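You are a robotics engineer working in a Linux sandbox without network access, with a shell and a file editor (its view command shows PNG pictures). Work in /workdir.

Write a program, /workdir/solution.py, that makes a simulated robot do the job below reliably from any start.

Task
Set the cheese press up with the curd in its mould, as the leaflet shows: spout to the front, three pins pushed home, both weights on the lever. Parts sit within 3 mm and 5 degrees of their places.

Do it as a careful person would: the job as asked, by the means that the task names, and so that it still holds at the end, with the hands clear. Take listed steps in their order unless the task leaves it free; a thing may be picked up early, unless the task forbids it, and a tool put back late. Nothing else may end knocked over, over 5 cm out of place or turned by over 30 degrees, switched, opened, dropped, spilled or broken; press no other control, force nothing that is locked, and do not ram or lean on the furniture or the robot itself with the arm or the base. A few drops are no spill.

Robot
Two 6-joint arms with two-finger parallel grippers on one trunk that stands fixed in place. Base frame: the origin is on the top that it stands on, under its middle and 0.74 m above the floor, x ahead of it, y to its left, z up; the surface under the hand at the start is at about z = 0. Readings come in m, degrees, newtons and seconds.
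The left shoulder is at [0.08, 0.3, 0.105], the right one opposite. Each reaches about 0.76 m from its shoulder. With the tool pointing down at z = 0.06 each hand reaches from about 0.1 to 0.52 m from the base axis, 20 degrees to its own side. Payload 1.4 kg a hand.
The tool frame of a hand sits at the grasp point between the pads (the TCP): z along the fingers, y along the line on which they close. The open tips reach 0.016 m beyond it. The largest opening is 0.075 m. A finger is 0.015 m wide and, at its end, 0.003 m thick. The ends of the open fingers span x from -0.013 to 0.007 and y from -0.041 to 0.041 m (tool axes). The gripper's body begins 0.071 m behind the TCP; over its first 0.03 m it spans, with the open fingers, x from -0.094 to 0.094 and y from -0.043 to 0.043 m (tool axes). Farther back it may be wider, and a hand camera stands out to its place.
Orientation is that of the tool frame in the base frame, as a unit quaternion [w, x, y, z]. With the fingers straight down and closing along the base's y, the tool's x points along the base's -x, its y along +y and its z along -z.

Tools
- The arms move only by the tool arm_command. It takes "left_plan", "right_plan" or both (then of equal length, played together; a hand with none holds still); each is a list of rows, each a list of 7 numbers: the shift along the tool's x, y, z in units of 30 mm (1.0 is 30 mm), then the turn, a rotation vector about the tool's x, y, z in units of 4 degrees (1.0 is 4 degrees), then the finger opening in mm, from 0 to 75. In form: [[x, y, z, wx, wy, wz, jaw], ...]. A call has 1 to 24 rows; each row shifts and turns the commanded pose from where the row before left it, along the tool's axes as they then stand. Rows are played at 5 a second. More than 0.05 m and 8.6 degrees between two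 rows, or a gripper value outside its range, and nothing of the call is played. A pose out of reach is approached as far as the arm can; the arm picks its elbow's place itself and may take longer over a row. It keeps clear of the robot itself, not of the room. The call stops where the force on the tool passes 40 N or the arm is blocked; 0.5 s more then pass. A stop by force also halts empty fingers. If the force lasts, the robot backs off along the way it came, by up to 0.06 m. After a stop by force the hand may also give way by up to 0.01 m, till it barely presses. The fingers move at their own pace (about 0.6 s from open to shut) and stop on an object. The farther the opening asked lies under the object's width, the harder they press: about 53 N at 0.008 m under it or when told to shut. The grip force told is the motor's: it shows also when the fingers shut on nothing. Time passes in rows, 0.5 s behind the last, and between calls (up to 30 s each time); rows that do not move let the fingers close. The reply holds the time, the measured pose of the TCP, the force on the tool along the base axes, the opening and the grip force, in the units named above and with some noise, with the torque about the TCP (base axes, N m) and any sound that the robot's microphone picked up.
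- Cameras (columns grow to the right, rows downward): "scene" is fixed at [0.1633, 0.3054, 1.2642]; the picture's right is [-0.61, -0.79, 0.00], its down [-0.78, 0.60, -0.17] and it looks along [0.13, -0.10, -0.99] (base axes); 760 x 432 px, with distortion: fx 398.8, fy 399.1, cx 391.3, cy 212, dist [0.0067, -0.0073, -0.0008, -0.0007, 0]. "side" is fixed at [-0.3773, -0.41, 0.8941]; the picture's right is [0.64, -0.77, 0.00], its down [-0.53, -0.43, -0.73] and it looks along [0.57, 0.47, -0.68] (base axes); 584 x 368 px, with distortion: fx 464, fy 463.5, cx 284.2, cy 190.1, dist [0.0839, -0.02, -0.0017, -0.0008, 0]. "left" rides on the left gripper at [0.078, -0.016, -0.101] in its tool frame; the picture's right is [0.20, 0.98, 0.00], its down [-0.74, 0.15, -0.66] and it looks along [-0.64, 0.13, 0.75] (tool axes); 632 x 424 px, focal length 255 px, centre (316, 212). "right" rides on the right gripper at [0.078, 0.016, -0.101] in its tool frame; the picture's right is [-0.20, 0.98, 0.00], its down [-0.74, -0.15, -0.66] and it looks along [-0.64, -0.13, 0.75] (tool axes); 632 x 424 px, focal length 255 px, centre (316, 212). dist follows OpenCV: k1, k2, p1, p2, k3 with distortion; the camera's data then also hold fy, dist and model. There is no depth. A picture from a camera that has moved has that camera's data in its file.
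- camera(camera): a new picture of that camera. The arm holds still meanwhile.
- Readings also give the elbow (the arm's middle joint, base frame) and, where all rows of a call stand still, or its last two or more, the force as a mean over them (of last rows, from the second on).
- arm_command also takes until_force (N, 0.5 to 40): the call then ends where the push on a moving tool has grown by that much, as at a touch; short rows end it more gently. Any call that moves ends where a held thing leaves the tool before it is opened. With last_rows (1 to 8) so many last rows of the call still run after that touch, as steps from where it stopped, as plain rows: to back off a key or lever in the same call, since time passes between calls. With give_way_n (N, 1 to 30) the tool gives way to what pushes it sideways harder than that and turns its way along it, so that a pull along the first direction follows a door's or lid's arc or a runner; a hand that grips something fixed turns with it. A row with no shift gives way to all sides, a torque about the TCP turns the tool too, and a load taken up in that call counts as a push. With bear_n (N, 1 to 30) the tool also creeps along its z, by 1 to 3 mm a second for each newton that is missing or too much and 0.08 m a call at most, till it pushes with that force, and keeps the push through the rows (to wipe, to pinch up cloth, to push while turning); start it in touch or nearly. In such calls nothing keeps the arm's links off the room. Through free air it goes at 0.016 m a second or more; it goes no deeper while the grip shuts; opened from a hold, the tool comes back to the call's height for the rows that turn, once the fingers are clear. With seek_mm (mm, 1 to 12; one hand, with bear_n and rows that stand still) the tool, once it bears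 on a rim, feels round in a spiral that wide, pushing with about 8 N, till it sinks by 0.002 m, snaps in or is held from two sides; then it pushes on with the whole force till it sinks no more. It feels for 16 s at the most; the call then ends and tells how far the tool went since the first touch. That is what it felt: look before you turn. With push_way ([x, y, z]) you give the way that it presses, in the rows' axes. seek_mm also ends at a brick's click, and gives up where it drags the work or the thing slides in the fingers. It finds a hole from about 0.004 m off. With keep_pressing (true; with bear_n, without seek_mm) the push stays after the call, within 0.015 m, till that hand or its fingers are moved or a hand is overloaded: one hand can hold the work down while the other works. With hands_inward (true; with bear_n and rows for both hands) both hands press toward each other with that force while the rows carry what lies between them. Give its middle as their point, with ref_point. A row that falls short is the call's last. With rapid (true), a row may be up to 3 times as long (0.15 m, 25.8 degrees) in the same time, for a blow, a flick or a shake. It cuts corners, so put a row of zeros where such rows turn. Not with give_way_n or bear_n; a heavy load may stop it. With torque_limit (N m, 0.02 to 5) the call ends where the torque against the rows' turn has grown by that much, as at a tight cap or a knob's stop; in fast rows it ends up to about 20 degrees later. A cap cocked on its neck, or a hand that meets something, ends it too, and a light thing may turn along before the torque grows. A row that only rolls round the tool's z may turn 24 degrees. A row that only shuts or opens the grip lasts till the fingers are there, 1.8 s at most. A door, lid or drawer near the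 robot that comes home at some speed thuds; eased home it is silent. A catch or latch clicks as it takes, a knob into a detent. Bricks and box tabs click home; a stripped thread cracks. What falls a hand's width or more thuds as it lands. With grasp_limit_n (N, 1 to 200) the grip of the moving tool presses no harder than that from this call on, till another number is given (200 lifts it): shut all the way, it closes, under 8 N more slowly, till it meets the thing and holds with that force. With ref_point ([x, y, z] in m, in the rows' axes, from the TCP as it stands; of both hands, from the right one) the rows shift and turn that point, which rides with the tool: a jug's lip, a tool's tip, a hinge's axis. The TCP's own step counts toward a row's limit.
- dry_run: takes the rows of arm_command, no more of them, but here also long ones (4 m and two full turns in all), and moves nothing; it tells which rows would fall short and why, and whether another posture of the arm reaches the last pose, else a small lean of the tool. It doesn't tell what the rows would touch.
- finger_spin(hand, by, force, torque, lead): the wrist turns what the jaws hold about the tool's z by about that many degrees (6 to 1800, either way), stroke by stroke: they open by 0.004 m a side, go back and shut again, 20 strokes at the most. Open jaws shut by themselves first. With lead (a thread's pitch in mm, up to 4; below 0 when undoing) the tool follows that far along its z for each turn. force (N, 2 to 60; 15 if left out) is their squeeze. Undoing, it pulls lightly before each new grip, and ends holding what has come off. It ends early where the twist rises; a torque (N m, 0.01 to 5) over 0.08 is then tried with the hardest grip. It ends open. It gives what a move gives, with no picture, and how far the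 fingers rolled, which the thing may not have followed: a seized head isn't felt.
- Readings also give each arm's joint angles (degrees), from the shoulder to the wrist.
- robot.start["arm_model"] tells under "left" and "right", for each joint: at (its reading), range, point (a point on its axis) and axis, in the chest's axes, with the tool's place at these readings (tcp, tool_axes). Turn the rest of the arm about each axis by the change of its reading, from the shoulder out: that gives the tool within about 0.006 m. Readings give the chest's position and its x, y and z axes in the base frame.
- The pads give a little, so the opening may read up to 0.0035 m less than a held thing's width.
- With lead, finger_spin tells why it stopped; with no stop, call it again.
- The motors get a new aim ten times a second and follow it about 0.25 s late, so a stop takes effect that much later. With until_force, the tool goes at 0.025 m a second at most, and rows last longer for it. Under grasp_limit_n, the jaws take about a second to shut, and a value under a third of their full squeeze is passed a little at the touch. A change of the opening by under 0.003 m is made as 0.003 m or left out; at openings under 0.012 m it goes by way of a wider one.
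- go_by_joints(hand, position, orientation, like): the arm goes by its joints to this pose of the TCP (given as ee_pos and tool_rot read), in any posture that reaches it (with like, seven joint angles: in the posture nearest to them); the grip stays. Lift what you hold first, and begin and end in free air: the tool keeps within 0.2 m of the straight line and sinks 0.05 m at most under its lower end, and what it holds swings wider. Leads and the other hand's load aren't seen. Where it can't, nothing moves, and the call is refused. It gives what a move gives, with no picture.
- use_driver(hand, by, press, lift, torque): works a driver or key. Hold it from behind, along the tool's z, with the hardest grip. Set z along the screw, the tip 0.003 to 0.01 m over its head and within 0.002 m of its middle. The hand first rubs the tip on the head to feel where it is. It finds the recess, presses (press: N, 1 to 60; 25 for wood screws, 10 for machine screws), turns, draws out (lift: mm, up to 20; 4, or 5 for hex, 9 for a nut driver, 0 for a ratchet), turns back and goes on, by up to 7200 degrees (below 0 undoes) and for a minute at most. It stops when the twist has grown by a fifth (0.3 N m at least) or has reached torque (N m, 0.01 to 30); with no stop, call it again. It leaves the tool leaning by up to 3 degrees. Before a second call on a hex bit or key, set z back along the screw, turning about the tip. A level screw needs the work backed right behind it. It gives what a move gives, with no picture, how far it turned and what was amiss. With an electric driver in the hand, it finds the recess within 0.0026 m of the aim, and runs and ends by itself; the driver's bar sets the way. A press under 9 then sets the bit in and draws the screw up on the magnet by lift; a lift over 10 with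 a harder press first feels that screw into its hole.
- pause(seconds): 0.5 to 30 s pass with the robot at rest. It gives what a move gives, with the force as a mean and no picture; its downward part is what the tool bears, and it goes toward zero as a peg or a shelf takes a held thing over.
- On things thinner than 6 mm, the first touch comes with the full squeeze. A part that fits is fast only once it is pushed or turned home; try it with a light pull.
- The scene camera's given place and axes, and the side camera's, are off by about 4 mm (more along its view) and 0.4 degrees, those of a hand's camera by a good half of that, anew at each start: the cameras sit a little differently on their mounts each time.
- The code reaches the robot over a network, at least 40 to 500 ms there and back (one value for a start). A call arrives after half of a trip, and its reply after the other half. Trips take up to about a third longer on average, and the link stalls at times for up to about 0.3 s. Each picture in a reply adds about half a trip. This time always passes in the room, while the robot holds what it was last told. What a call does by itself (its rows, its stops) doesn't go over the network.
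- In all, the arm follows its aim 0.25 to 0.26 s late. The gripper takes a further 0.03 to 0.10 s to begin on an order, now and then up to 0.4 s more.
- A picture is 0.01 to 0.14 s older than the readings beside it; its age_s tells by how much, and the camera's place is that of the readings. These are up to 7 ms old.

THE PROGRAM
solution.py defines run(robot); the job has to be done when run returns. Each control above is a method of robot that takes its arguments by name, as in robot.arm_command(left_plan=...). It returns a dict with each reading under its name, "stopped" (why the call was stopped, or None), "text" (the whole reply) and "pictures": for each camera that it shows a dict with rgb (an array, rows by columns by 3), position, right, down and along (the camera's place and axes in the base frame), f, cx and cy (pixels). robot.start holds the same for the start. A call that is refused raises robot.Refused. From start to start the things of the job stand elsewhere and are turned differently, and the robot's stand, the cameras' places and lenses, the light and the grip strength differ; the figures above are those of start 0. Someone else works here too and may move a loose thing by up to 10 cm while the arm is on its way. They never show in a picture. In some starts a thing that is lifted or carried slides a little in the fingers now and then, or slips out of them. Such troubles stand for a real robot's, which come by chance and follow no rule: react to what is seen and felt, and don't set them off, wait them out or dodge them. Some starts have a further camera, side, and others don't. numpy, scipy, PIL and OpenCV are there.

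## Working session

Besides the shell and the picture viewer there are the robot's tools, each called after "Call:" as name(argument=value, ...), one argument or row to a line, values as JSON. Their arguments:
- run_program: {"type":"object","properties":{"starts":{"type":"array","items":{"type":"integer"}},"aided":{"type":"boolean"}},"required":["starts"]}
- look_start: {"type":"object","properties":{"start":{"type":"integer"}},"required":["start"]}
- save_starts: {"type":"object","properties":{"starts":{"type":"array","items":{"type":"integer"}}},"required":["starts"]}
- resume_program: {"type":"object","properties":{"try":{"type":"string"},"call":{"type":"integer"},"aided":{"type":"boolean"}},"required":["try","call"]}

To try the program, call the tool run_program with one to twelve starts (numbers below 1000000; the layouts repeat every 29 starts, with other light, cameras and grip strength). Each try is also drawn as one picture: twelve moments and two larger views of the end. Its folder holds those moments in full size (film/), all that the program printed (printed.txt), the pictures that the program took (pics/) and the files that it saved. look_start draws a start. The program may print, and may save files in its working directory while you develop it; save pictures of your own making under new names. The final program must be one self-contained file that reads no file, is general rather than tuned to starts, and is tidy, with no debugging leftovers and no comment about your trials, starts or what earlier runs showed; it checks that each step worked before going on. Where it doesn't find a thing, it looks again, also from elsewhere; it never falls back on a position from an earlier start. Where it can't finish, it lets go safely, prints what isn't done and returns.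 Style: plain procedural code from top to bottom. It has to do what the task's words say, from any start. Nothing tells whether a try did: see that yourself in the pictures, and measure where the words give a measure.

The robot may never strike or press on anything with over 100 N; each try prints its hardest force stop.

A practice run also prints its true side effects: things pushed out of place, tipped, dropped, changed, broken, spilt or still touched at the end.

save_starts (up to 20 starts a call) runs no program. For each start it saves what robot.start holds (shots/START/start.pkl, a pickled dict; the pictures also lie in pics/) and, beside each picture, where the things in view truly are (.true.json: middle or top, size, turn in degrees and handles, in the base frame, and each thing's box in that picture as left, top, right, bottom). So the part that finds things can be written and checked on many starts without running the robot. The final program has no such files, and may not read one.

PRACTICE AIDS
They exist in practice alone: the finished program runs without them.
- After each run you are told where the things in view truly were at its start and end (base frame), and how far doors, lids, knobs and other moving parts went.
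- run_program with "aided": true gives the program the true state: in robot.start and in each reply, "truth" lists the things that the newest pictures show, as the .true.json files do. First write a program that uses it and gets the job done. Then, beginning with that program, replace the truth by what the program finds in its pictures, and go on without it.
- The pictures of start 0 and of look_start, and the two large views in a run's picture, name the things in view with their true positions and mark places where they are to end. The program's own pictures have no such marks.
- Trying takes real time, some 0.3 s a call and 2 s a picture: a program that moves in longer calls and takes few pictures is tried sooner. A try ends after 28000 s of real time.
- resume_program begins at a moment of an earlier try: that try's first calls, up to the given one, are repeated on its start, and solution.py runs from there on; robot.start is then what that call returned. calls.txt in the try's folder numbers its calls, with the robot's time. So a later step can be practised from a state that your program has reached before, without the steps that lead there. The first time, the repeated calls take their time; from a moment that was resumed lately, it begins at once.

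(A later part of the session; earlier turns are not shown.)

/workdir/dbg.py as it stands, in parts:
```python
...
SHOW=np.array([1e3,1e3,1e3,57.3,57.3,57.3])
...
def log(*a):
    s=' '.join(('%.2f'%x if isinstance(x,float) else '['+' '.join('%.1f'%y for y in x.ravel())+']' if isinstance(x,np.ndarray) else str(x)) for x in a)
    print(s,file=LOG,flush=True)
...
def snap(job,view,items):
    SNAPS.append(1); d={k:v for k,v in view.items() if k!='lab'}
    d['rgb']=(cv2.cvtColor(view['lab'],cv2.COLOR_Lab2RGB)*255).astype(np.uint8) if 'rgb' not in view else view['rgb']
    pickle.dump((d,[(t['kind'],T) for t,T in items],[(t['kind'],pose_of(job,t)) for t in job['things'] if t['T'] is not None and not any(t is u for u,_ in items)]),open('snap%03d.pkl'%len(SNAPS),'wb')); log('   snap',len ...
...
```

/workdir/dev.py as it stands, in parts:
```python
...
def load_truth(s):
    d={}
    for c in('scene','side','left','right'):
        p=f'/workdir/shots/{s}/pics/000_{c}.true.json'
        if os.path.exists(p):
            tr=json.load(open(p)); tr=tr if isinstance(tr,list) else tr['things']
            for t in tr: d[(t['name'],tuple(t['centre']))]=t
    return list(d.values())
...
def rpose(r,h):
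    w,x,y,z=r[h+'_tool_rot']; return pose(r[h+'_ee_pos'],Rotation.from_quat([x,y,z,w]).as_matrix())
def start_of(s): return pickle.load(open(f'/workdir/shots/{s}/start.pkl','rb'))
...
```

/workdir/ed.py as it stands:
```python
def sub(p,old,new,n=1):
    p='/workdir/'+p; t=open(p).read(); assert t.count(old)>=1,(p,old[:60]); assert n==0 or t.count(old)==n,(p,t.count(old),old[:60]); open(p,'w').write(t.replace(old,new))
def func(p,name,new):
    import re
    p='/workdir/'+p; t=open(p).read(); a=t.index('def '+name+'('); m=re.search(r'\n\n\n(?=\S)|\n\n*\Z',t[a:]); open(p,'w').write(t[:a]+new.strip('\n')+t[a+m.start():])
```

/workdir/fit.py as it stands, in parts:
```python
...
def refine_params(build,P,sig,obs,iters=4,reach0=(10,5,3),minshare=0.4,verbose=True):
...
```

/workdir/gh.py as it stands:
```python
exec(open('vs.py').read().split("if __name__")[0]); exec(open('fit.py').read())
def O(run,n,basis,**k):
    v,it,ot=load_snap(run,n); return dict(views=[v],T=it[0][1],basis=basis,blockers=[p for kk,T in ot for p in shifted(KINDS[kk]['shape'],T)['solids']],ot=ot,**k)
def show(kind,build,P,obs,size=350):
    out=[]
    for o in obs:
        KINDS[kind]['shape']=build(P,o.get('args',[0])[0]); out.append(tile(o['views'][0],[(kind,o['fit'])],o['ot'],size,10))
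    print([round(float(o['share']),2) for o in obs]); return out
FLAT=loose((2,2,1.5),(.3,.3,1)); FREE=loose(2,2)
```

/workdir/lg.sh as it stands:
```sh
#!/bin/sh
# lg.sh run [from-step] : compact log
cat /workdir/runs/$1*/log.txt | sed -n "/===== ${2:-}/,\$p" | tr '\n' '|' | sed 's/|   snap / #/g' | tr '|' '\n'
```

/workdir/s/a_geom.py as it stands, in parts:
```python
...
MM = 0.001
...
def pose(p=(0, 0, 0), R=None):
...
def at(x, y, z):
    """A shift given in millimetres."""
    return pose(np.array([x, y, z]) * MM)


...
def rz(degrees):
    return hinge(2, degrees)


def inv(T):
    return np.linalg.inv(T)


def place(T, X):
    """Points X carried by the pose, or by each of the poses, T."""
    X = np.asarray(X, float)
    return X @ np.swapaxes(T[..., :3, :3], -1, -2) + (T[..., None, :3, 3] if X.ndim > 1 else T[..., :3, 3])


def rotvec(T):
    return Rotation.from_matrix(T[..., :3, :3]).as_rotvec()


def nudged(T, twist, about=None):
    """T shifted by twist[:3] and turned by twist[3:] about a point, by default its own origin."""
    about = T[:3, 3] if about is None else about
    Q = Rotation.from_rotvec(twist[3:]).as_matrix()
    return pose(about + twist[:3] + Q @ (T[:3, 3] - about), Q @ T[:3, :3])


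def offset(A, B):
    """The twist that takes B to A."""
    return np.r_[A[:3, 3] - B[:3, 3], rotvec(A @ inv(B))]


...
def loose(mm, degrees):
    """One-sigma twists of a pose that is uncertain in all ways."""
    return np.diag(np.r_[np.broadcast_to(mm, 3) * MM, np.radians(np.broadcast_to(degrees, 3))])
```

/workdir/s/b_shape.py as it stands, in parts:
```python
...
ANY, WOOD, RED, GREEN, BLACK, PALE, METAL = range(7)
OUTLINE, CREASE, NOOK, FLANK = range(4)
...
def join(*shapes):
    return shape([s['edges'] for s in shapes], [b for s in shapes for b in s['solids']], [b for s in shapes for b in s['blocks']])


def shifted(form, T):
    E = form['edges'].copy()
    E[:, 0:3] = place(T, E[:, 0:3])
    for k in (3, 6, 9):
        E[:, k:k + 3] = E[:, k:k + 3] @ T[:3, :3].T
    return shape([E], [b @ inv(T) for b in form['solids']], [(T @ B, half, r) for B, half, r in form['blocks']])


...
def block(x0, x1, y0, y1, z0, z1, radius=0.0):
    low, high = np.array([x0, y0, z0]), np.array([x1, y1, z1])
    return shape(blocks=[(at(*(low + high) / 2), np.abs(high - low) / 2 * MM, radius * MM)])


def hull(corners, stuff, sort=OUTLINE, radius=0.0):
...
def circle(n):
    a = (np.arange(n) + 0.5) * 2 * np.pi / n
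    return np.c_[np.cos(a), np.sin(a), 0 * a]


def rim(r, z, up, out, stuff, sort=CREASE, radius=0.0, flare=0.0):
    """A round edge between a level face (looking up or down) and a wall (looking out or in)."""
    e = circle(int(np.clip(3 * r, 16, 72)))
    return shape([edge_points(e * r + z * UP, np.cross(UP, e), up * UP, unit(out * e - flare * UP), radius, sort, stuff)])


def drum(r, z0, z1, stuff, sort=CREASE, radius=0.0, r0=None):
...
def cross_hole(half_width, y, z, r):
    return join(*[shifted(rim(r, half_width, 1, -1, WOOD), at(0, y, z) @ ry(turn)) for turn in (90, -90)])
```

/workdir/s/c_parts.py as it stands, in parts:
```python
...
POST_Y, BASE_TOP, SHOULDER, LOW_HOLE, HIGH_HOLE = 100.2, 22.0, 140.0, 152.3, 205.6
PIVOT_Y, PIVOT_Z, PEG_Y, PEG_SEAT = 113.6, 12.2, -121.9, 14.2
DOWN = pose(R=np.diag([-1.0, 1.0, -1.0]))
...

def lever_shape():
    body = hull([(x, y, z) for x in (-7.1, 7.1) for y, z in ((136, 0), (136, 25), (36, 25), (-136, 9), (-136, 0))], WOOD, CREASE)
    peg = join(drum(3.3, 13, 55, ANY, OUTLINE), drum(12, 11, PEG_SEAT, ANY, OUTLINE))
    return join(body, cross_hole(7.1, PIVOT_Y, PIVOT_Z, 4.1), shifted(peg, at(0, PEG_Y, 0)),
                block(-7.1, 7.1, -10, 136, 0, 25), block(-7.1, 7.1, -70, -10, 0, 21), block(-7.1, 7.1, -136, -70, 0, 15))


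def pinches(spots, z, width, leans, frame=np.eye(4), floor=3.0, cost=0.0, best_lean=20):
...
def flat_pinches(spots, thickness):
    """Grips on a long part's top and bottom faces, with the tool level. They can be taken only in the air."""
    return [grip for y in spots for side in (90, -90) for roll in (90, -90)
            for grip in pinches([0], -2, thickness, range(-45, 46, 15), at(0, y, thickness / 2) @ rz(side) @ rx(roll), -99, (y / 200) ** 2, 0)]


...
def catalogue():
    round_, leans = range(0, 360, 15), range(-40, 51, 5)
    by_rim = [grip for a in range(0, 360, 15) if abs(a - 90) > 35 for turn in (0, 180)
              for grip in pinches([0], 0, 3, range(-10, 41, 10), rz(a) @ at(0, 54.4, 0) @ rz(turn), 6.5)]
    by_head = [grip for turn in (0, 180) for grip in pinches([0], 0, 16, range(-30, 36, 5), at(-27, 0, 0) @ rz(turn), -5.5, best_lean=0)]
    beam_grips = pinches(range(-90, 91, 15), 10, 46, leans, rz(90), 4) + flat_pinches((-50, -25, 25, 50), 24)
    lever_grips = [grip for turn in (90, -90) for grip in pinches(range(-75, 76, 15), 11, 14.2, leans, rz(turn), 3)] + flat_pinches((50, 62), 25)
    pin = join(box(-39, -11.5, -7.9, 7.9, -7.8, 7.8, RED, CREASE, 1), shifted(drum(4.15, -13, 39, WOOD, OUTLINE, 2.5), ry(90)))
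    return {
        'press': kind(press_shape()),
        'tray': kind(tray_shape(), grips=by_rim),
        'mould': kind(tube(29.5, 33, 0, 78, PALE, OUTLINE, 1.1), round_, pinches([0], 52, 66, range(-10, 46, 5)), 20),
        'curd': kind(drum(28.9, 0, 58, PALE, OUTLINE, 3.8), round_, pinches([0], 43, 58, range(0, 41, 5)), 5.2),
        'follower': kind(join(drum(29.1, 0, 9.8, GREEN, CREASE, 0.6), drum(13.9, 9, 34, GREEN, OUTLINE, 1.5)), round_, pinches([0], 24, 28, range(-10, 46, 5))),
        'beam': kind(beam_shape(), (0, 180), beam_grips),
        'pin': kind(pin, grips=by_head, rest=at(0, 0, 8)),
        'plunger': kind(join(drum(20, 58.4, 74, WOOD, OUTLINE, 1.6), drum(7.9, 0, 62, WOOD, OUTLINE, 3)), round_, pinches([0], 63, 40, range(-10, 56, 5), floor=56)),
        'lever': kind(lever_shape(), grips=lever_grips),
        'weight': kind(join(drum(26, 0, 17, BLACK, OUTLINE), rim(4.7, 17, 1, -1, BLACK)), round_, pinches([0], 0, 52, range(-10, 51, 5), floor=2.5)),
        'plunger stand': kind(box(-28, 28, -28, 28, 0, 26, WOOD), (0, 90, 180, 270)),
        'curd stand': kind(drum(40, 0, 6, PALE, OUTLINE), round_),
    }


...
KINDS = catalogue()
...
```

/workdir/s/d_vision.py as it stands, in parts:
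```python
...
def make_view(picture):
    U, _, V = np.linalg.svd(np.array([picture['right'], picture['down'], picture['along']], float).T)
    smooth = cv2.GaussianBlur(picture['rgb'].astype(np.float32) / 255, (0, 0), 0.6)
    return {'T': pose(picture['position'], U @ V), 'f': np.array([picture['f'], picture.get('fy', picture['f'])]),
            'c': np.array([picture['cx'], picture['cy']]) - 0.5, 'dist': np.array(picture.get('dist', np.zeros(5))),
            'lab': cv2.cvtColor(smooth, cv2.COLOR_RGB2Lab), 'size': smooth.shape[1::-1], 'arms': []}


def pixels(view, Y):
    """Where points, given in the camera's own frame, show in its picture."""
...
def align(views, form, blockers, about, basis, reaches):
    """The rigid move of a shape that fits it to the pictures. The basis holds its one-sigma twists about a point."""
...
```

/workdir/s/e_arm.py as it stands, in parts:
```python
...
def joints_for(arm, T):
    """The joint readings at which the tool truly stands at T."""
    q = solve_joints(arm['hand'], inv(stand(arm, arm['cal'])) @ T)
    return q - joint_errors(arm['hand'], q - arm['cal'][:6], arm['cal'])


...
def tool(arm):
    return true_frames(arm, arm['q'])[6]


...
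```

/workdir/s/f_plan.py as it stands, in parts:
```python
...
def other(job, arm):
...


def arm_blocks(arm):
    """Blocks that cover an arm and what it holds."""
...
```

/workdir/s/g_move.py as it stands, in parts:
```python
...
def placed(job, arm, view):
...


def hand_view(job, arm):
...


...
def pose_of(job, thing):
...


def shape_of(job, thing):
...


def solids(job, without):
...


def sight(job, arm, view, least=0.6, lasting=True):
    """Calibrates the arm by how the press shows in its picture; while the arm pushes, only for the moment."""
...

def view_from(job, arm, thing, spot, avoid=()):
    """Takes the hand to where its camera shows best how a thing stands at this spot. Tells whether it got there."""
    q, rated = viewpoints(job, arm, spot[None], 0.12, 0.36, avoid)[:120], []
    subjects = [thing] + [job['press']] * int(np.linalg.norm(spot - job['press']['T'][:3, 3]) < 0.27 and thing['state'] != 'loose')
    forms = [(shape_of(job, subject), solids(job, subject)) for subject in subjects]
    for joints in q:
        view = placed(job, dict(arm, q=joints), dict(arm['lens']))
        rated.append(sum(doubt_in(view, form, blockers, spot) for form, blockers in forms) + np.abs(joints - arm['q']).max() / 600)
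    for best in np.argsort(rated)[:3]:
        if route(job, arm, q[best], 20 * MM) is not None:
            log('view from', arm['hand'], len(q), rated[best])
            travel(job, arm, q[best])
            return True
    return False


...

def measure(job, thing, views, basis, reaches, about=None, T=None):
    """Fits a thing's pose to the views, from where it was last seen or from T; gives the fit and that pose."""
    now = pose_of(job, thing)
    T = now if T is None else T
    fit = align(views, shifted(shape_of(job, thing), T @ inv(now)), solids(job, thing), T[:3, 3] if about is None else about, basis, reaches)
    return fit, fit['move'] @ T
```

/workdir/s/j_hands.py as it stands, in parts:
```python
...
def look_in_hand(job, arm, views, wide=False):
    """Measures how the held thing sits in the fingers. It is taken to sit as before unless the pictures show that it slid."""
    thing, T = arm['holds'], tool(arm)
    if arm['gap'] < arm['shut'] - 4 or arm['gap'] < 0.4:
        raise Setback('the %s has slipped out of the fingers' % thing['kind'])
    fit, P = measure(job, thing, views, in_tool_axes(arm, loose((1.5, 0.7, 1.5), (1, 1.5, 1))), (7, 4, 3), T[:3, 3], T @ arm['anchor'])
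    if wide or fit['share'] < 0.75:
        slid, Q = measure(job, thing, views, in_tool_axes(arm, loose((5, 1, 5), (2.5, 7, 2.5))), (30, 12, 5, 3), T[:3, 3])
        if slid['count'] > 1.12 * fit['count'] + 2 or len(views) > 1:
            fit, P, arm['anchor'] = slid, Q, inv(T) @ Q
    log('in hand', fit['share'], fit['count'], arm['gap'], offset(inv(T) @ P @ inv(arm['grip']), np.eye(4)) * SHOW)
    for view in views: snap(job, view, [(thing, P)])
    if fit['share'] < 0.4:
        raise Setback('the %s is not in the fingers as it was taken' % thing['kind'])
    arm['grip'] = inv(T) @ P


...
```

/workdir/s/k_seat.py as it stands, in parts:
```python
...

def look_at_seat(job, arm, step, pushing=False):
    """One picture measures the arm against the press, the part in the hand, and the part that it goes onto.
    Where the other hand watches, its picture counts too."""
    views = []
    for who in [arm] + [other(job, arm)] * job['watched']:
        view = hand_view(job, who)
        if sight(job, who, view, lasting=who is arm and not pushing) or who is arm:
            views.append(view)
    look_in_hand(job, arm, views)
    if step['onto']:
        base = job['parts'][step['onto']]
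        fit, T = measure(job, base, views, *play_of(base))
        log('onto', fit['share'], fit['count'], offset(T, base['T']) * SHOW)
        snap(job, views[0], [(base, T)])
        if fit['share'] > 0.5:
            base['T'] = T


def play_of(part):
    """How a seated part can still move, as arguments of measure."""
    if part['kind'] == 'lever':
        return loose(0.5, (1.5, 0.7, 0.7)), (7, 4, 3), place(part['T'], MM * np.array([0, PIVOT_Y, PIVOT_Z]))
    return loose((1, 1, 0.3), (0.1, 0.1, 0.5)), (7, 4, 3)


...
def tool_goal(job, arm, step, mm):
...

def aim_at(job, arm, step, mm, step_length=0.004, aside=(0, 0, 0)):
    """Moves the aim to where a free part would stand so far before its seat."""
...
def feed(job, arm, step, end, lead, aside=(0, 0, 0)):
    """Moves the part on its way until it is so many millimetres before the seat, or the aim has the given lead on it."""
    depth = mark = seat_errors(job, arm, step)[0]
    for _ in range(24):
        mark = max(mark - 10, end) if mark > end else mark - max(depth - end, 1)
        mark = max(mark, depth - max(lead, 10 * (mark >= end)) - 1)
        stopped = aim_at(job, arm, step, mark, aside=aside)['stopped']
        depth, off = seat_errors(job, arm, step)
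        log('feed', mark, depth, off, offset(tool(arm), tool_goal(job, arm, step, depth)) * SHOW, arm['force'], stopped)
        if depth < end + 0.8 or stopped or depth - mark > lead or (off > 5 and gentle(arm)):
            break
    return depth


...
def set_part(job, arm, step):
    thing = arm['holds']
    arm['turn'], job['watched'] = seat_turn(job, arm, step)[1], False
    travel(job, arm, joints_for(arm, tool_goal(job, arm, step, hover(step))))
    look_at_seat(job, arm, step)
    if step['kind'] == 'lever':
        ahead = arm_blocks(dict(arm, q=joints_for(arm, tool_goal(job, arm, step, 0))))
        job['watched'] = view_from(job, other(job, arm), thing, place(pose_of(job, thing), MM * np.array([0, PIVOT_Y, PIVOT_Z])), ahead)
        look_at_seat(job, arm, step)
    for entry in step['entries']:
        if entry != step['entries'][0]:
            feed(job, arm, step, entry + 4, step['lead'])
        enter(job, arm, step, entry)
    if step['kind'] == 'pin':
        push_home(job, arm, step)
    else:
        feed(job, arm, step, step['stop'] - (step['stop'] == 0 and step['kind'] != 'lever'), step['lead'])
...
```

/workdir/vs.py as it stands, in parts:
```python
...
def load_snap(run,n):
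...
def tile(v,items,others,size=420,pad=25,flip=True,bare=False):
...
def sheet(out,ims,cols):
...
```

Call:
run_program(
  starts=[8],
  aided=true,
)

```text
start 8: the program ran to its end; ended at 1012 s after 706 calls; force stops 0; side effects: press weight is still touched; picture: runs/017_start8/film.png
truly, at the start (base frame, m): steel whey tray middle [0.252, 0.386, 0.009], turned -68.0 degrees; white cheese mould middle [0.167, 0.142, 0.039], turned -60.0 degrees; fresh curd middle [0.353, 0.233, 0.035], turned -77.0 degrees; green follower middle [0.532, 0.005, 0.017], turned 110.0 degrees; oak cross beam middle [0.245, -0.167, 0.012], turned -88.0 degrees; red press pin middle [0.329, -0.159, 0.008], turned -111.0 degrees; red press pin middle [0.355, -0.231, 0.008], turned -70.0 degrees; red press pin middle [0.337, -0.293, 0.008], turned -98.0 degrees; beech plunger middle [0.165, -0.104, 0.037], turned -118.0 degrees; ash lever middle [0.448, -0.316, 0.028], turned -87.0 degrees; iron press weight middle [0.204, -0.368, 0.009], turned -102.0 degrees; iron press weight middle [0.294, -0.43, 0.009], turned -133.0 degrees; curd stand middle [0.353, 0.233, 0.003], turned -77.0 degrees; cheese press leaflet middle [0.658, 0.382, 0.133], turned -89.0 degrees; plunger stand middle [0.233, 0.035, 0.013], turned -90.0 degrees
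truly, at the end (base frame, m): steel whey tray middle [0.345, 0.021, 0.031], turned -90.0 degrees; white cheese mould middle [0.357, 0.02, 0.065], turned -84.0 degrees; fresh curd middle [0.357, 0.019, 0.055], turned -108.0 degrees; green follower middle [0.356, 0.021, 0.101], turned 103.0 degrees; oak cross beam middle [0.359, 0.02, 0.152], turned -90.0 degrees; red press pin middle [0.346, 0.12, 0.152], turned -90.0 degrees; red press pin middle [0.346, -0.08, 0.152], turned -90.0 degrees; red press pin middle [0.355, 0.12, 0.205], turned -90.0 degrees; beech plunger middle [0.359, 0.02, 0.155], turned -90.0 degrees; ash lever middle [0.359, 0.007, 0.219], turned -89.0 degrees; iron press weight middle [0.204, -0.368, 0.009], turned -102.0 degrees; iron press weight middle [0.358, -0.116, 0.26], turned -73.0 degrees; plunger stand middle [0.233, 0.035, 0.013], turned -90.0 degrees; curd stand middle [0.353, 0.233, 0.003], turned -77.0 degrees
SETBACK the first weight does not go in
```

```bash
cd /workdir && ./lg.sh 017 "left pin" | grep -vE "^sight|^travel|^near|^shut|^found" | awk '/=====/{s=$2 $3} s=="leftpin"||s=="lever"||s=="leverpin"||s=="firstweight"' | sed -E 's/ None$//' | cut -c1-110 | awk '/in hand/{n++; if(n%3!=1) next} {print}' | head -95
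```

```text
===== left pin
grip pin right 0.63 True 20.00 [-23.2 0.0 11.6]
in hand 0.89 87 15.20 [-3.1 -0.8 2.3 1.3 7.0 0.9] #72
stop -1.00 0.66 False
grip pin right 0.65 False 25.00 [-31.6 0.0 11.5]
in hand 0.96 81 15.20 [-0.0 -0.1 -0.3 0.1 0.6 0.5] #76
line up 52.41 1.43 [0.0 -0.9 -0.8 -0.2 0.2 -0.1]
line up 51.86 1.26 [-0.1 -1.1 -0.6 -0.1 -0.4 -0.1]
in hand 0.96 81 15.20 [-0.0 -0.0 0.0 0.0 -0.0 0.0] #79
line up 52.09 1.53 [-0.0 -1.0 -1.1 -0.2 -0.1 0.2]
line up 51.61 1.15 [-0.0 0.2 1.0 0.1 -0.1 -0.3]
feed 43.50 45.15 1.25 [0.1 0.2 -1.0 -0.1 0.3 -0.1] [-0.4 -0.8 -0.6]
feed 41.85 43.89 0.59 [0.0 0.2 -0.4 0.0 0.2 -0.1] [-0.3 0.8 1.2]
entered 43.28
feed 33.28 36.11 1.56 [0.1 0.1 -0.9 -0.2 0.5 -0.2] [-0.8 0.3 -1.1]
feed 25.11 28.62 1.57 [0.1 -0.0 -0.9 -0.4 0.5 0.0] [-0.2 0.8 0.6]
feed 17.62 20.18 2.03 [0.2 0.3 -1.3 -0.4 0.7 -0.1] [-1.0 -3.6 -2.5]
feed 9.18 13.22 1.87 [0.2 -0.4 -0.9 -0.4 0.8 -0.0] [-1.4 1.2 0.6]
feed 2.22 11.87 3.58 [0.3 -0.9 -1.8 -0.8 1.4 -0.0] [-7.0 -5.5 -0.8]
feed 0.87 11.86 3.77 [0.4 -1.0 -1.6 -0.8 1.6 -0.0] [-8.1 -1.8 0.1]
in hand 0.76 29 15.20 [0.5 -0.0 -0.8 -0.3 0.6 -0.0] #82
pushed 10 11.42
feed 1.42 4.35 3.58 [0.2 2.1 -2.1 -0.3 0.8 -0.1] [-0.5 3.1 1.7]
feed -3 2.12 2.62 [0.2 1.4 -1.1 -0.3 1.0 -0.0] [-3.9 -1.7 -2.0]
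feed -8.12 1.20 3.86 [0.3 0.5 -2.2 -0.1 1.4 0.1] [-7.3 -1.7 0.5]
feed -12.31 0.48 5.13 [0.5 0.2 -2.4 -0.1 2.4 0.2] [-10.6 -2.9 1.7]
feed -15.80 0.14 5.86 [0.7 -0.3 -2.5 0.0 3.0 0.3] [-11.7 -2.4 1.0]
feed -16.86 0.02 6.36 [0.7 -0.3 -2.7 -0.2 3.2 0.3] [-12.6 -2.9 2.8]
pushed 16 0.64
release 0.55 7.11
seated left pin 0.88 42 [0.4 0.2 -1.3 1.4 -0.5 0.5] #85
===== lever
grip lever right 0.71 False 30.00 [-0.0 -5.5 20.5]
in hand 0.76 64 13.30 [0.1 -0.4 0.4 -0.3 0.1 -0.2] #113
view from left 120 1.16
in hand 0.65 166 13.30 [2.0 -0.4 -1.0 0.8 0.3 0.2] #117 #118
line up 39.54 2.47 [0.3 0.2 -0.1 -0.6 -0.9 -0.7]
line up 37.18 1.86 [-0.3 0.2 -0.3 -0.7 -0.1 -0.1]
line up 37.55 0.78 [0.0 0.1 -0.1 -0.3 0.3 0.0]
in hand 0.68 176 13.30 [0.7 -0.1 0.3 -0.1 -0.2 -0.0] #123 #124
line up 37.82 2.26 [1.6 -0.2 -0.3 0.5 0.0 -0.2]
feed 27.82 32.02 1.66 [0.3 0.2 -0.2 -0.4 0.0 -0.4] [-0.9 -2.9 -0.5]
feed 27 31.95 2.49 [0.4 0.3 -0.5 -0.7 0.1 -0.5] [-0.8 -3.7 -1.1]
feed 25.95 31.81 2.58 [0.2 0.3 -0.5 -0.8 0.0 -0.5] [0.3 -3.5 0.9]
entered 32.25
line up 37.95 2.89 [-0.7 0.3 -1.0 -0.8 -0.0 -0.4]
in hand 0.64 155 13.30 [0.0 -0.1 0.1 0.1 0.2 0.1] #129 #130
line up 36.65 1.50 [-0.9 0.0 -0.8 -0.1 0.0 0.1]
line up 37.40 2.61 [-0.5 -0.0 -2.4 0.1 0.4 0.3]
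line up 37.80 0.70 [0.2 0.0 -0.3 -0.1 -0.0 -0.1]
feed 27.80 27.06 1.17 [-0.8 0.0 0.4 -0.1 -0.2 0.2] [-1.4 -1.2 -1.3]
in hand 0.64 161 13.30 [0.4 -0.1 0.2 -0.3 -0.2 0.1] #135 #136
entered 28.44
feed 18.44 17.05 0.87 [-0.1 -0.0 0.7 0.0 -0.2 0.1] [-1.1 -1.7 -3.1]
feed 8.44 7.30 0.86 [-0.7 0.1 -0.0 -0.2 -0.2 -0.0] [-2.6 -2.6 -4.2]
feed 0.00 -0.83 1.13 [-0.7 0.1 0.3 -0.2 -0.3 -0.0] [-1.8 -2.2 -2.1]
line up 0.93 4.51 [-1.0 0.4 1.3 -1.3 -0.2 -0.2]
release 1.27 3.54
seated lever 0.53 184 [-0.5 1.4 -0.9 1.4 0.6 -0.1] #141 #142
===== lever pin
grip pin right 0.65 True 0.00 [-27.0 0.0 11.0]
in hand 0.76 80 14.90 [0.1 -0.2 -2.0 -0.8 1.3 0.0] #144
stop -1.00 0.50 False
grip pin left 0.63 False 35.00 [-33.3 0.0 11.6]
in hand 0.88 56 14.60 [0.8 -0.1 -0.8 0.1 -0.1 -0.2] #148
line up 52.72 1.01 [-0.0 0.2 0.8 0.0 -0.1 -0.0]
line up 52.82 1.08 [-0.1 0.6 0.6 -0.1 -0.3 0.0]
in hand 0.91 59 14.60 [0.0 -0.0 -0.0 0.0 0.0 0.0] #151
line up 53.36 0.64 [0.0 0.3 0.6 0.0 0.1 0.0]
feed 43.50 44.36 1.01 [0.1 -0.0 -0.6 0.1 0.4 0.1] [-1.1 0.4 -1.1]
feed 42.50 43.03 1.32 [0.1 0.6 -0.7 -0.0 0.4 0.0] [-1.6 -0.6 0.2]
entered 43.45
feed 33.45 34.86 1.31 [0.2 0.1 -0.5 0.2 0.6 0.2] [0.1 -1.2 0.5]
feed 23.86 25.16 1.43 [0.2 0.4 -0.4 0.1 0.7 0.2] [-1.4 0.3 -1.4]
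feed 14.16 15.06 1.77 [0.2 0.4 -0.9 -0.0 0.6 0.3] [-1.9 0.3 -1.8]
feed 4.16 6.41 1.65 [0.2 0.3 -0.8 0.1 0.6 0.2] [-1.0 1.0 -1.8]
feed -3 0.01 2.04 [0.2 0.3 -1.1 -0.0 0.8 0.1] [-2.1 2.2 -1.4]
feed -6.01 -0.37 2.96 [0.4 0.8 -1.2 -0.2 1.4 0.0] [-4.7 0.2 0.2]
feed -8.65 -0.35 3.15 [0.5 0.8 -1.1 0.0 1.7 -0.2] [-4.8 1.5 2.4]
feed -11.29 -0.46 4.06 [0.7 1.3 -1.6 -0.0 2.0 -0.5] [-6.3 -0.3 2.3]
pushed 10 0.59
feed -3 1.16 2.51 [0.4 -0.3 -1.0 -0.0 1.2 -0.4] [-1.4 1.6 0.0]
feed -7.16 0.54 3.05 [0.5 0.1 -1.2 0.1 1.5 -0.4] [-4.8 0.2 0.2]
feed -10.70 0.36 4.09 [0.8 0.7 -1.2 -0.1 2.4 -0.5] [-6.2 -0.9 4.1]
feed -14.05 0.15 5.09 [1.0 0.9 -1.5 -0.2 3.0 -0.5] [-8.8 -0.5 4.7]
feed -16.85 -0.04 5.81 [1.2 1.0 -1.5 -0.3 3.6 -0.7] [-10.1 1.1 7.3]
in hand 0.98 53 14.90 [1.1 -0.2 -0.6 -0.4 -3.2 -0.0] #154
pushed 16 0.79
release 1.27 1.27
seated lever pin 1.00 68 [-0.6 0.2 -0.7 -0.7 -2.6 -0.1] #156
===== first weight
grip weight right 0.69 False 30.00 [-5.3 -1.4 19.9]
in hand 0.89 85 49.90 [0.0 0.1 -0.1 -0.0 0.0 -0.0] #159
onto 0.68 185 [-0.6 -0.4 0.5 -0.4 -0.6 0.2] #160
onto 0.69 185 [-0.4 -0.4 0.2 -0.3 -0.6 -0.2] #162
```

```bash
cd /workdir && export OMP_NUM_THREADS=1 && ./lg.sh 017 "first weight" | grep -E "^line|^feed|^entered" | sed -E 's/ None$//' | cut -c1-100 | head -14; python3 vs.py v/a.png 017 330 4 72 82 118 142 159 163 164 170
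```

```text
line up 42.00 0.99 [1.1 -0.1 0.1 0.3 0.7 0.2]
line up 41.97 1.46 [1.1 0.9 0.0 0.3 0.3 0.2]
line up 41.55 2.06 [1.6 -1.3 0.0 0.1 0.1 -0.2]
line up 42.84 1.29 [-1.1 0.5 0.0 -0.1 0.2 0.5]
feed 34 37.14 1.26 [-0.1 1.2 -0.0 0.1 -0.4 0.5] [1.2 -0.3 1.4]
entered 38.77
line up 40.56 2.20 [2.2 -0.0 0.0 1.0 0.0 0.4]
line up 41.71 1.34 [-0.7 -1.2 0.0 0.2 0.3 0.1]
line up 43.00 0.62 [0.1 -0.7 -0.0 0.2 -0.1 0.2]
line up 42.43 0.76 [-0.7 -0.0 0.0 0.2 0.5 0.2]
feed 34 36.51 0.35 [0.2 0.2 0.0 0.3 0.2 0.1] [1.8 0.1 1.9]
feed 32.51 35.72 1.13 [0.6 0.9 -0.0 0.3 -0.1 0.2] [1.2 0.8 1.4]
entered 37.50
line up 40.44 1.42 [1.1 -1.1 0.0 0.8 0.1 0.3]
```

View /workdir/v/a.png

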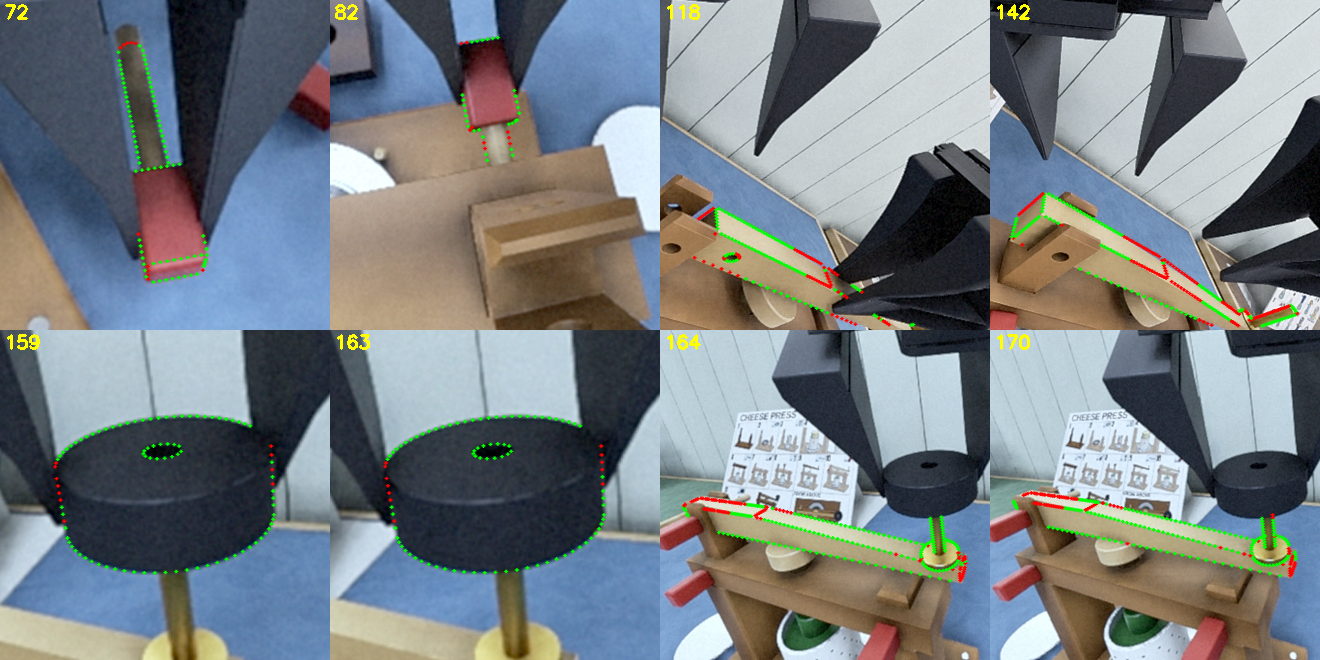

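```bash
cd /workdir && export OMP_NUM_THREADS=1 && cat > g10.py <<'E'
exec(open('gh.py').read())
def rect(n,run='017'):
    v,it,ot=load_snap(run,n); T=it[0][1]; s=4.4
    y,z=np.meshgrid(np.arange(150,-150,-1/s),np.arange(62,-8,-1/s))
    x=-7.1*np.sign(place(inv(T),v['T'][:3,3])[0])*-1
    uv=pixels(v,place(inv(v['T'])@T,np.stack([0*y+x,y,z],-1).reshape(-1,3)*MM)).reshape(*y.shape,2).astype(np.float32)
    im=cv2.remap((255*(v['rgb'][...,::-1]/255.)**0.8).astype(np.uint8),uv,None,cv2.INTER_CUBIC)
    for yy,zz in((136,0),(136,25),(36,25),(-136,9),(-136,0),(PIVOT_Y,PIVOT_Z)): cv2.circle(im,(int((150-yy)*s),int((62-zz)*s)),2,(0,0,255),-1)
    return im
cv2.imwrite('v/a.png',np.vstack([rect(118),rect(164)]))
E
python3 g10.py
```

```text
(no output)
```

View /workdir/v/a.png

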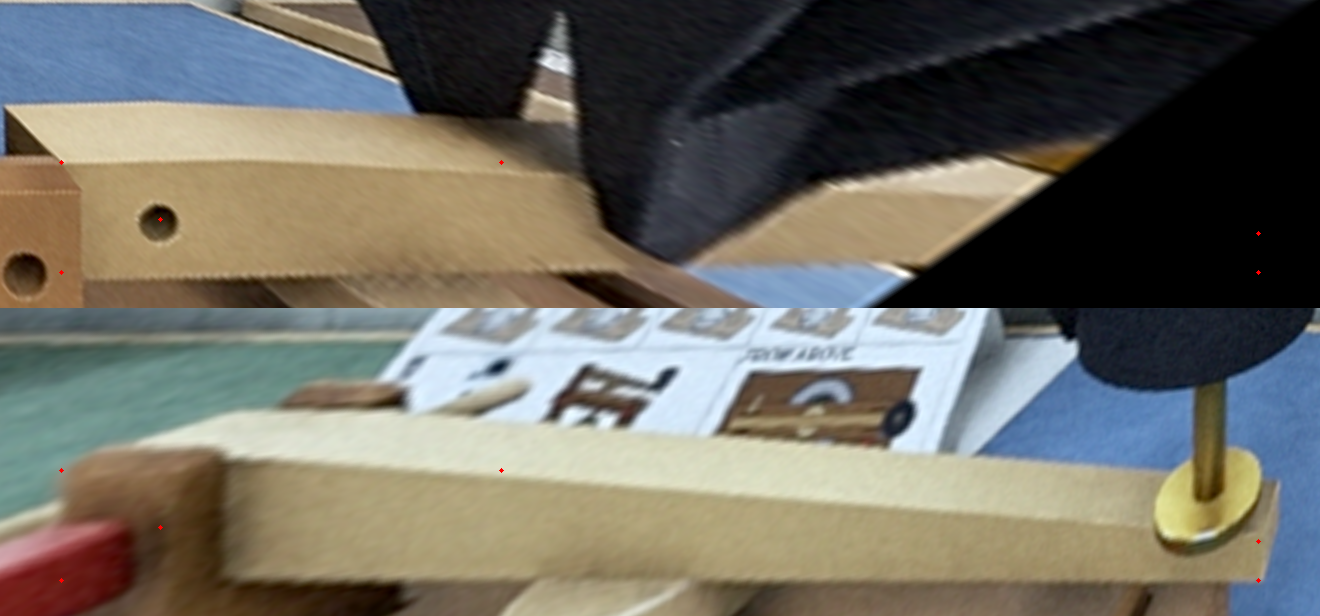

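```bash
cd /workdir && export OMP_NUM_THREADS=1 && cat > g11.py <<'E'
exec(open('gh.py').read())
print([t['size'] for t in load_truth(8) if 'lever' in t['name'] or 'weight' in t['name']][:2])
ims=[]
def b(p,a):
    body=hull([(x,y,z) for x in(-p['w'],p['w']) for y,z in((p['e1'],0),(p['e1'],p['h']),(p['ya'],p['h']),(p['e2'],p['h2']),(p['e2'],0))],WOOD,CREASE)
    peg=join(drum(p['r'],13,p['top'],ANY,OUTLINE,p['c']),drum(p['R'],p['z0'],p['z1'],ANY,CREASE))
    return join(body,cross_hole(p['w'],p['py'],p['pz'],p['pr']),shifted(peg,at(0,p['gy'],0)))
obs=[O('017',n,loose(3,2)) for n in(118,124,130,136,142,164,170,160,112,113)]
for n in(148,151,156):
    v,it,ot=load_snap('017',n); obs.append(dict(views=[v],T=[T for k,T in ot if k=='lever'][0],basis=loose(2,1.5),blockers=[p for kk,T in ot+it if kk!='lever' for p in shifted(KINDS[kk]['shape'],T)['solids']],ot=[o for o in ot+it if o[0]!='lever']))
P=dict(w=7.1,e1=136,e2=-136,h=26,ya=93,h2=12,r=3.4,top=55,c=1,R=12,z0=12,z1=14.5,py=113.6,pz=12.7,pr=4.2,gy=-121.9)
P=refine_params(b,P,dict(w=.3,e1=.3,e2=.3,h=1,ya=5,h2=2,r=.5,top=1,c=1,R=1,z0=1,z1=1,py=1,pz=1,pr=.5,gy=1),obs,6,verbose=False); S=show('lever',b,P,obs,400); ims+=[S[4],S[5]]
for o in obs[4:8]+obs[10:]: print(place(inv(pose((0.358,0.0206,0)))@o['fit'],MM*np.array([0,P['py'],P['pz']]))*1e3,np.degrees(rotvec(o['fit'])))
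b=lambda p,a: join(drum(p['R'],0,p['h'],BLACK,OUTLINE,p['c']),rim(p['r'],p['h'],1,-1,BLACK))
obs=[O('017',157,FLAT)]+[O('017',n,FREE) for n in(158,159,163)]
P=dict(R=26,h=17,c=1,r=4.7); P=refine_params(b,P,dict(R=.1,h=.3,c=1,r=1),obs,5,verbose=False); ims+=show('weight',b,P,obs,400)[:1]
sheet('v/a.png',ims,3)
E
python3 g11.py
```

```text
[[0.272, 0.024, 0.055], [0.052, 0.052, 0.017]]
{'w': '6.99+-0.05', 'e1': '135.74+-0.27', 'e2': '-136.07+-0.28', 'h': '27.50+-0.18', 'ya': '93.75+-0.96', 'h2': '10.46+-0.15', 'r': '3.60+-0.05', 'top': '54.20+-0.39', 'c': '1.78+-0.76', 'R': '12.04+-0.09', 'z0': '11.13+-0.20', 'z1': '14.33+-0.16', 'py': '114.12+-0.32', 'pz': '13.07+-0.18', 'pr': '4.14+-0.08', 'gy': '-121.06+-0.32'}
[0.92, 0.91, 0.89, 0.88, 0.94, 0.88, 0.88, 0.88, 0.93, 0.97, 0.96, 0.98, 0.96]
[  1.55 100.56 204.15] [ 0.12 -0.11 -0.33]
[ -1.9  100.27 208.11] [ 0.83 -0.73  0.08]
[ -1.85 100.07 208.04] [ 1.38 -0.56  0.39]
[ -2.05 100.31 208.11] [ 0.87 -0.82  0.13]
[  0.79 101.3  205.41] [ 0.09 -0.72 -1.06]
[  0.68 101.12 205.41] [ 0.11 -0.8  -1.  ]
[  0.04 100.87 205.7 ] [ 0.36 -1.22 -0.45]
{'R': '26.06+-0.09', 'h': '17.04+-0.20', 'c': '0.87+-0.27', 'r': '4.80+-0.14'}
[1.0, 0.88, 0.88, 0.92]
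```

```bash
cd /workdir && export OMP_NUM_THREADS=1 && python3 - <<'E'
from ed import *
sub('s/c_parts.py',"113.6, 12.2, -121.9, 14.2","114.0, 13.1, -121.1, 14.3")
func('s/c_parts.py','lever_shape','''
def lever_shape():
    body = hull([(x, y, z) for x in (-7, 7) for y, z in ((136, 0), (136, 27.5), (93.7, 27.5), (-136, 10.5), (-136, 0))], WOOD, CREASE)
    body['edges'] = body['edges'][np.sum(body['edges'][:, 6:9] * body['edges'][:, 9:12], 1) < 0.9]
    peg = join(drum(3.55, 13, 54.6, ANY, OUTLINE, 1.5), drum(12, 11.1, PEG_SEAT, ANY))
    return join(body, cross_hole(7, PIVOT_Y, PIVOT_Z, 4.15), shifted(peg, at(0, PEG_Y, 0)), *[block(-7, 7, y, y + 68, 0, z) for y, z in ((68, 27.5), (0, 25), (-68, 20), (-136, 15))])
''')
sub('s/c_parts.py',"11, 14.2, leans, rz(turn), 3)] + flat_pinches((50, 62), 25)","11, 14, leans, rz(turn), 3)] + flat_pinches((50, 62), 25)")
sub('s/c_parts.py',"drum(26, 0, 17, BLACK, OUTLINE), rim(4.7,","drum(26, 0, 17, BLACK, OUTLINE, 0.9), rim(4.8,")
sub('s/k_seat.py',"return loose(0.5, (1.5, 0.7, 0.7))","return loose(1.5, (1, 0.7, 0.7))")
E
cat > g12.py <<'E'
exec(open('gh.py').read())
v,it,ot=load_snap('017',72); P=it[0][1]; bl=[p for kk,T in ot for p in shifted(KINDS[kk]['shape'],T)['solids']]
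st=start_of(8); Tt=v['T']@inv(inv(rpose(st,'right'))@make_view(st['pictures']['right'])['T']); K=np.kron(np.eye(2),Tt[:3,:3]); ims=[]
A=Tt@inv(nudged(np.eye(4),np.array([-3.1,-0.8,2.3,1.3,7.0,0.9])/SHOW))@inv(Tt)@P
ims.append(tile(v,[('pin',A)],ot,330))
for b,r in((loose((1.5,.7,1.5),(1,1.5,1)),(7,4,3)),(loose((5,1,5),(2.5,7,2.5)),(30,12,5,3)),(loose((5,1,5),(2.5,7,2.5)),(12,5,3))):
    f=align([v],shifted(KINDS['pin']['shape'],A),bl,Tt[:3,3],K@b,r); print(f['share'],f['count'],offset(inv(Tt)@f['move']@Tt,np.eye(4))*SHOW); ims.append(tile(v,[('pin',f['move']@A)],ot,330))
sheet('v/a.png',ims,4)
E
python3 g12.py
```

```text
0.6571428571428571 69 [ 0.17 -0.13  0.53 -0.07  0.55  0.02]
0.8877551020408163 87 [-3.09 -0.78  2.27  1.36  7.02  0.93]
0.8877551020408163 87 [-3.12 -0.77  2.31  1.39  7.04  0.92]
```

View /workdir/v/a.png

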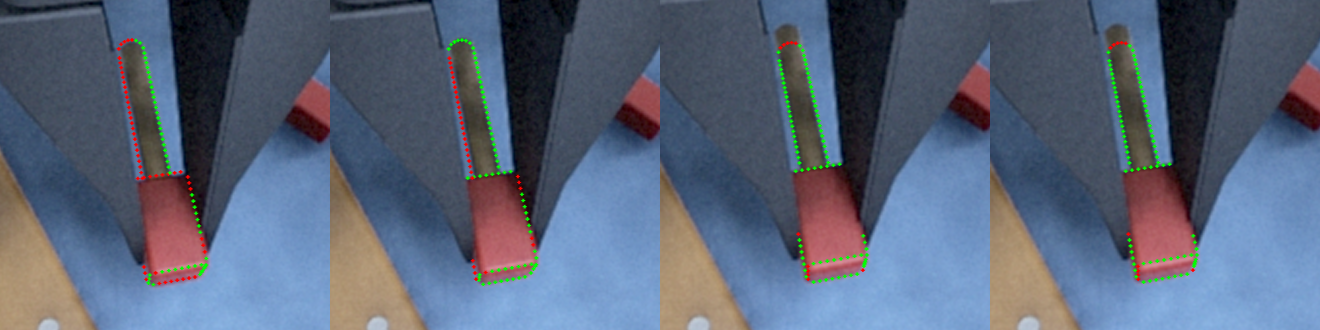

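```bash
cd /workdir && export OMP_NUM_THREADS=1 && python3 - <<'E'
from ed import *
sub('s/c_parts.py',"drum(4.15, -13, 39","drum(3.95, -13, 39")
sub('s/j_hands.py',"1.12 * fit['count'] + 2 or len(views) > 1:","1.15 * fit['count'] + 3:")
sub('s/j_hands.py',"    if wide or fit['share'] < 0.75:\n","    if len(views) > 1:\n        arm['anchor'] = inv(T) @ P\n    if wide or fit['share'] < 0.75:\n")
sub('s/g_move.py','''def view_from(job, arm, thing, spot, avoid=()):
    """Takes the hand to where its camera shows best how a thing stands at this spot. Tells whether it got there."""''','''def view_from(job, arm, subjects, spot, avoid=()):
    """Takes the hand to where its camera shows best how these things stand at a spot. Tells whether it got there."""''')
sub('s/g_move.py',"    subjects = [thing] + [job['press']] * int(np.linalg.norm(spot - job['press']['T'][:3, 3]) < 0.27 and thing['state'] != 'loose')\n","")
sub('s/g_move.py',"def measure(job,",'''def sight_part(job, arm, view, part):
    """Corrects the arm for the moment by how a seated part shows in its picture."""
    about = tool(arm)[:3, 3]
    fit = align([view], shape_of(job, part), solids(job, part), about, loose(1.5, 0.15), (5, 3))
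    if fit['share'] > 0.5:
        arm['shift'] = inv(fit['move']) @ arm['shift']
        placed(job, arm, view)


def measure(job,''')
func('s/k_seat.py','look_at_seat','''
def look_at_seat(job, arm, step, pushing=False):
    """One picture measures the arm against the press, the part that is to be met, and the part in the hand.
    Where the other hand watches, its picture counts too."""
    looks = [(who, hand_view(job, who)) for who in [arm] + [other(job, arm)] * job['watched']]
    views = [view for who, view in looks if sight(job, who, view, lasting=who is arm and not pushing) or who is arm or step['onto']]
    if step['onto']:
        base = job['parts'][step['onto']]
        fit, T = measure(job, base, views, *play_of(base))
        log('onto', fit['share'], fit['count'], offset(T, base['T']) * SHOW)
        for view in views: snap(job, view, [(base, T)])
        if fit['share'] > 0.5:
            base['T'] = T
        for who, view in looks * job['watched']:
            sight_part(job, who, view, base)
    look_in_hand(job, arm, views)
''')
sub('s/k_seat.py',"""    if step['kind'] == 'lever':
        ahead = arm_blocks(dict(arm, q=joints_for(arm, tool_goal(job, arm, step, 0))))
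        job['watched'] = view_from(job, other(job, arm), thing, place(pose_of(job, thing), MM * np.array([0, PIVOT_Y, PIVOT_Z])), ahead)
""","""    if step['kind'] in ('lever', 'weight'):
        ahead = arm_blocks(dict(arm, q=joints_for(arm, tool_goal(job, arm, step, 0))))
        spot = place(pose_of(job, thing), MM * np.array([0, PIVOT_Y, PIVOT_Z]) * (step['kind'] == 'lever'))
        job['watched'] = view_from(job, other(job, arm), [thing, job['parts'].get(step['onto'], job['press'])], spot, ahead)
""")
sub('s/k_seat.py',"        stopped = aim_at(job, arm, step, mark, aside=aside)['stopped']\n","        reply = aim_at(job, arm, step, mark, aside=aside); stopped = reply['stopped']\n        pickle.dump((step['name'], arm['hand'], arm['aim'], arm['q'], arm['force'], reply[arm['hand'] + '_ft_torque']), open('k.pkl', 'ab'))\n")
E
./mk.sh x0.py x1.py
```

```text
(no output)
```

Call:
run_program(
  starts=[0],
  aided=true,
)

```text
start 0: the program ran to its end; ended at 298 s after 173 calls; force stops 0; side effects: press mould is still touched; picture: runs/018_start0/film.png
truly, at the start (base frame, m): steel whey tray middle [0.297, 0.536, 0.009], turned -91.0 degrees; white cheese mould middle [0.248, 0.358, 0.039], turned -102.0 degrees; fresh curd middle [0.37, 0.363, 0.035], turned 172.0 degrees; green follower middle [0.092, 0.008, 0.017], turned 178.0 degrees; oak cross beam middle [0.26, -0.101, 0.012], turned -89.0 degrees; red press pin middle [0.363, -0.074, 0.008], turned -97.0 degrees; red press pin middle [0.395, -0.142, 0.008], turned -93.0 degrees; red press pin middle [0.391, -0.188, 0.008], turned -93.0 degrees; beech plunger middle [0.547, 0.068, 0.037], turned 166.0 degrees; ash lever middle [0.534, -0.211, 0.028], turned -59.0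 degrees; iron press weight middle [0.173, -0.23, 0.009], turned -59.0 degrees; iron press weight middle [0.345, -0.253, 0.009], turned 172.0 degrees; curd stand middle [0.384, 0.343, 0.003], turned -99.0 degrees; plunger stand middle [0.233, 0.135, 0.013], turned -90.0 degrees; cheese press leaflet middle [0.629, 0.438, 0.133], turned -97.0 degrees
truly, at the end (base frame, m): steel whey tray middle [0.343, 0.119, 0.031], turned -84.0 degrees; white cheese mould middle [0.356, 0.122, 0.07], turned -152.0 degrees; fresh curd middle [0.37, 0.363, 0.035], turned 172.0 degrees; green follower middle [0.092, 0.008, 0.017], turned 178.0 degrees; oak cross beam middle [0.26, -0.101, 0.012], turned -89.0 degrees; red press pin middle [0.363, -0.074, 0.008], turned -97.0 degrees; red press pin middle [0.395, -0.142, 0.008], turned -93.0 degrees; red press pin middle [0.391, -0.188, 0.008], turned -93.0 degrees; beech plunger middle [0.547, 0.068, 0.037], turned 166.0 degrees; ash lever middle [0.534, -0.211, 0.028], turned -59.0 degrees; iron press weight middle [0.173, -0.23, 0.009], turned -59.0 degrees; iron press weight middle [0.345, -0.253, 0.009], turned 172.0 degrees; plunger stand middle [0.233, 0.135, 0.013], turned -90.0 degrees; curd stand middle [0.384, 0.343, 0.003], turned -99.0 degrees; separator disc middle [0.163, -0.876, 0.013], turned -90.0 degrees; cheese press leaflet middle [0.629, 0.438, 0.133], turned -97.0 degrees
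SETBACK the mould does not go in
```

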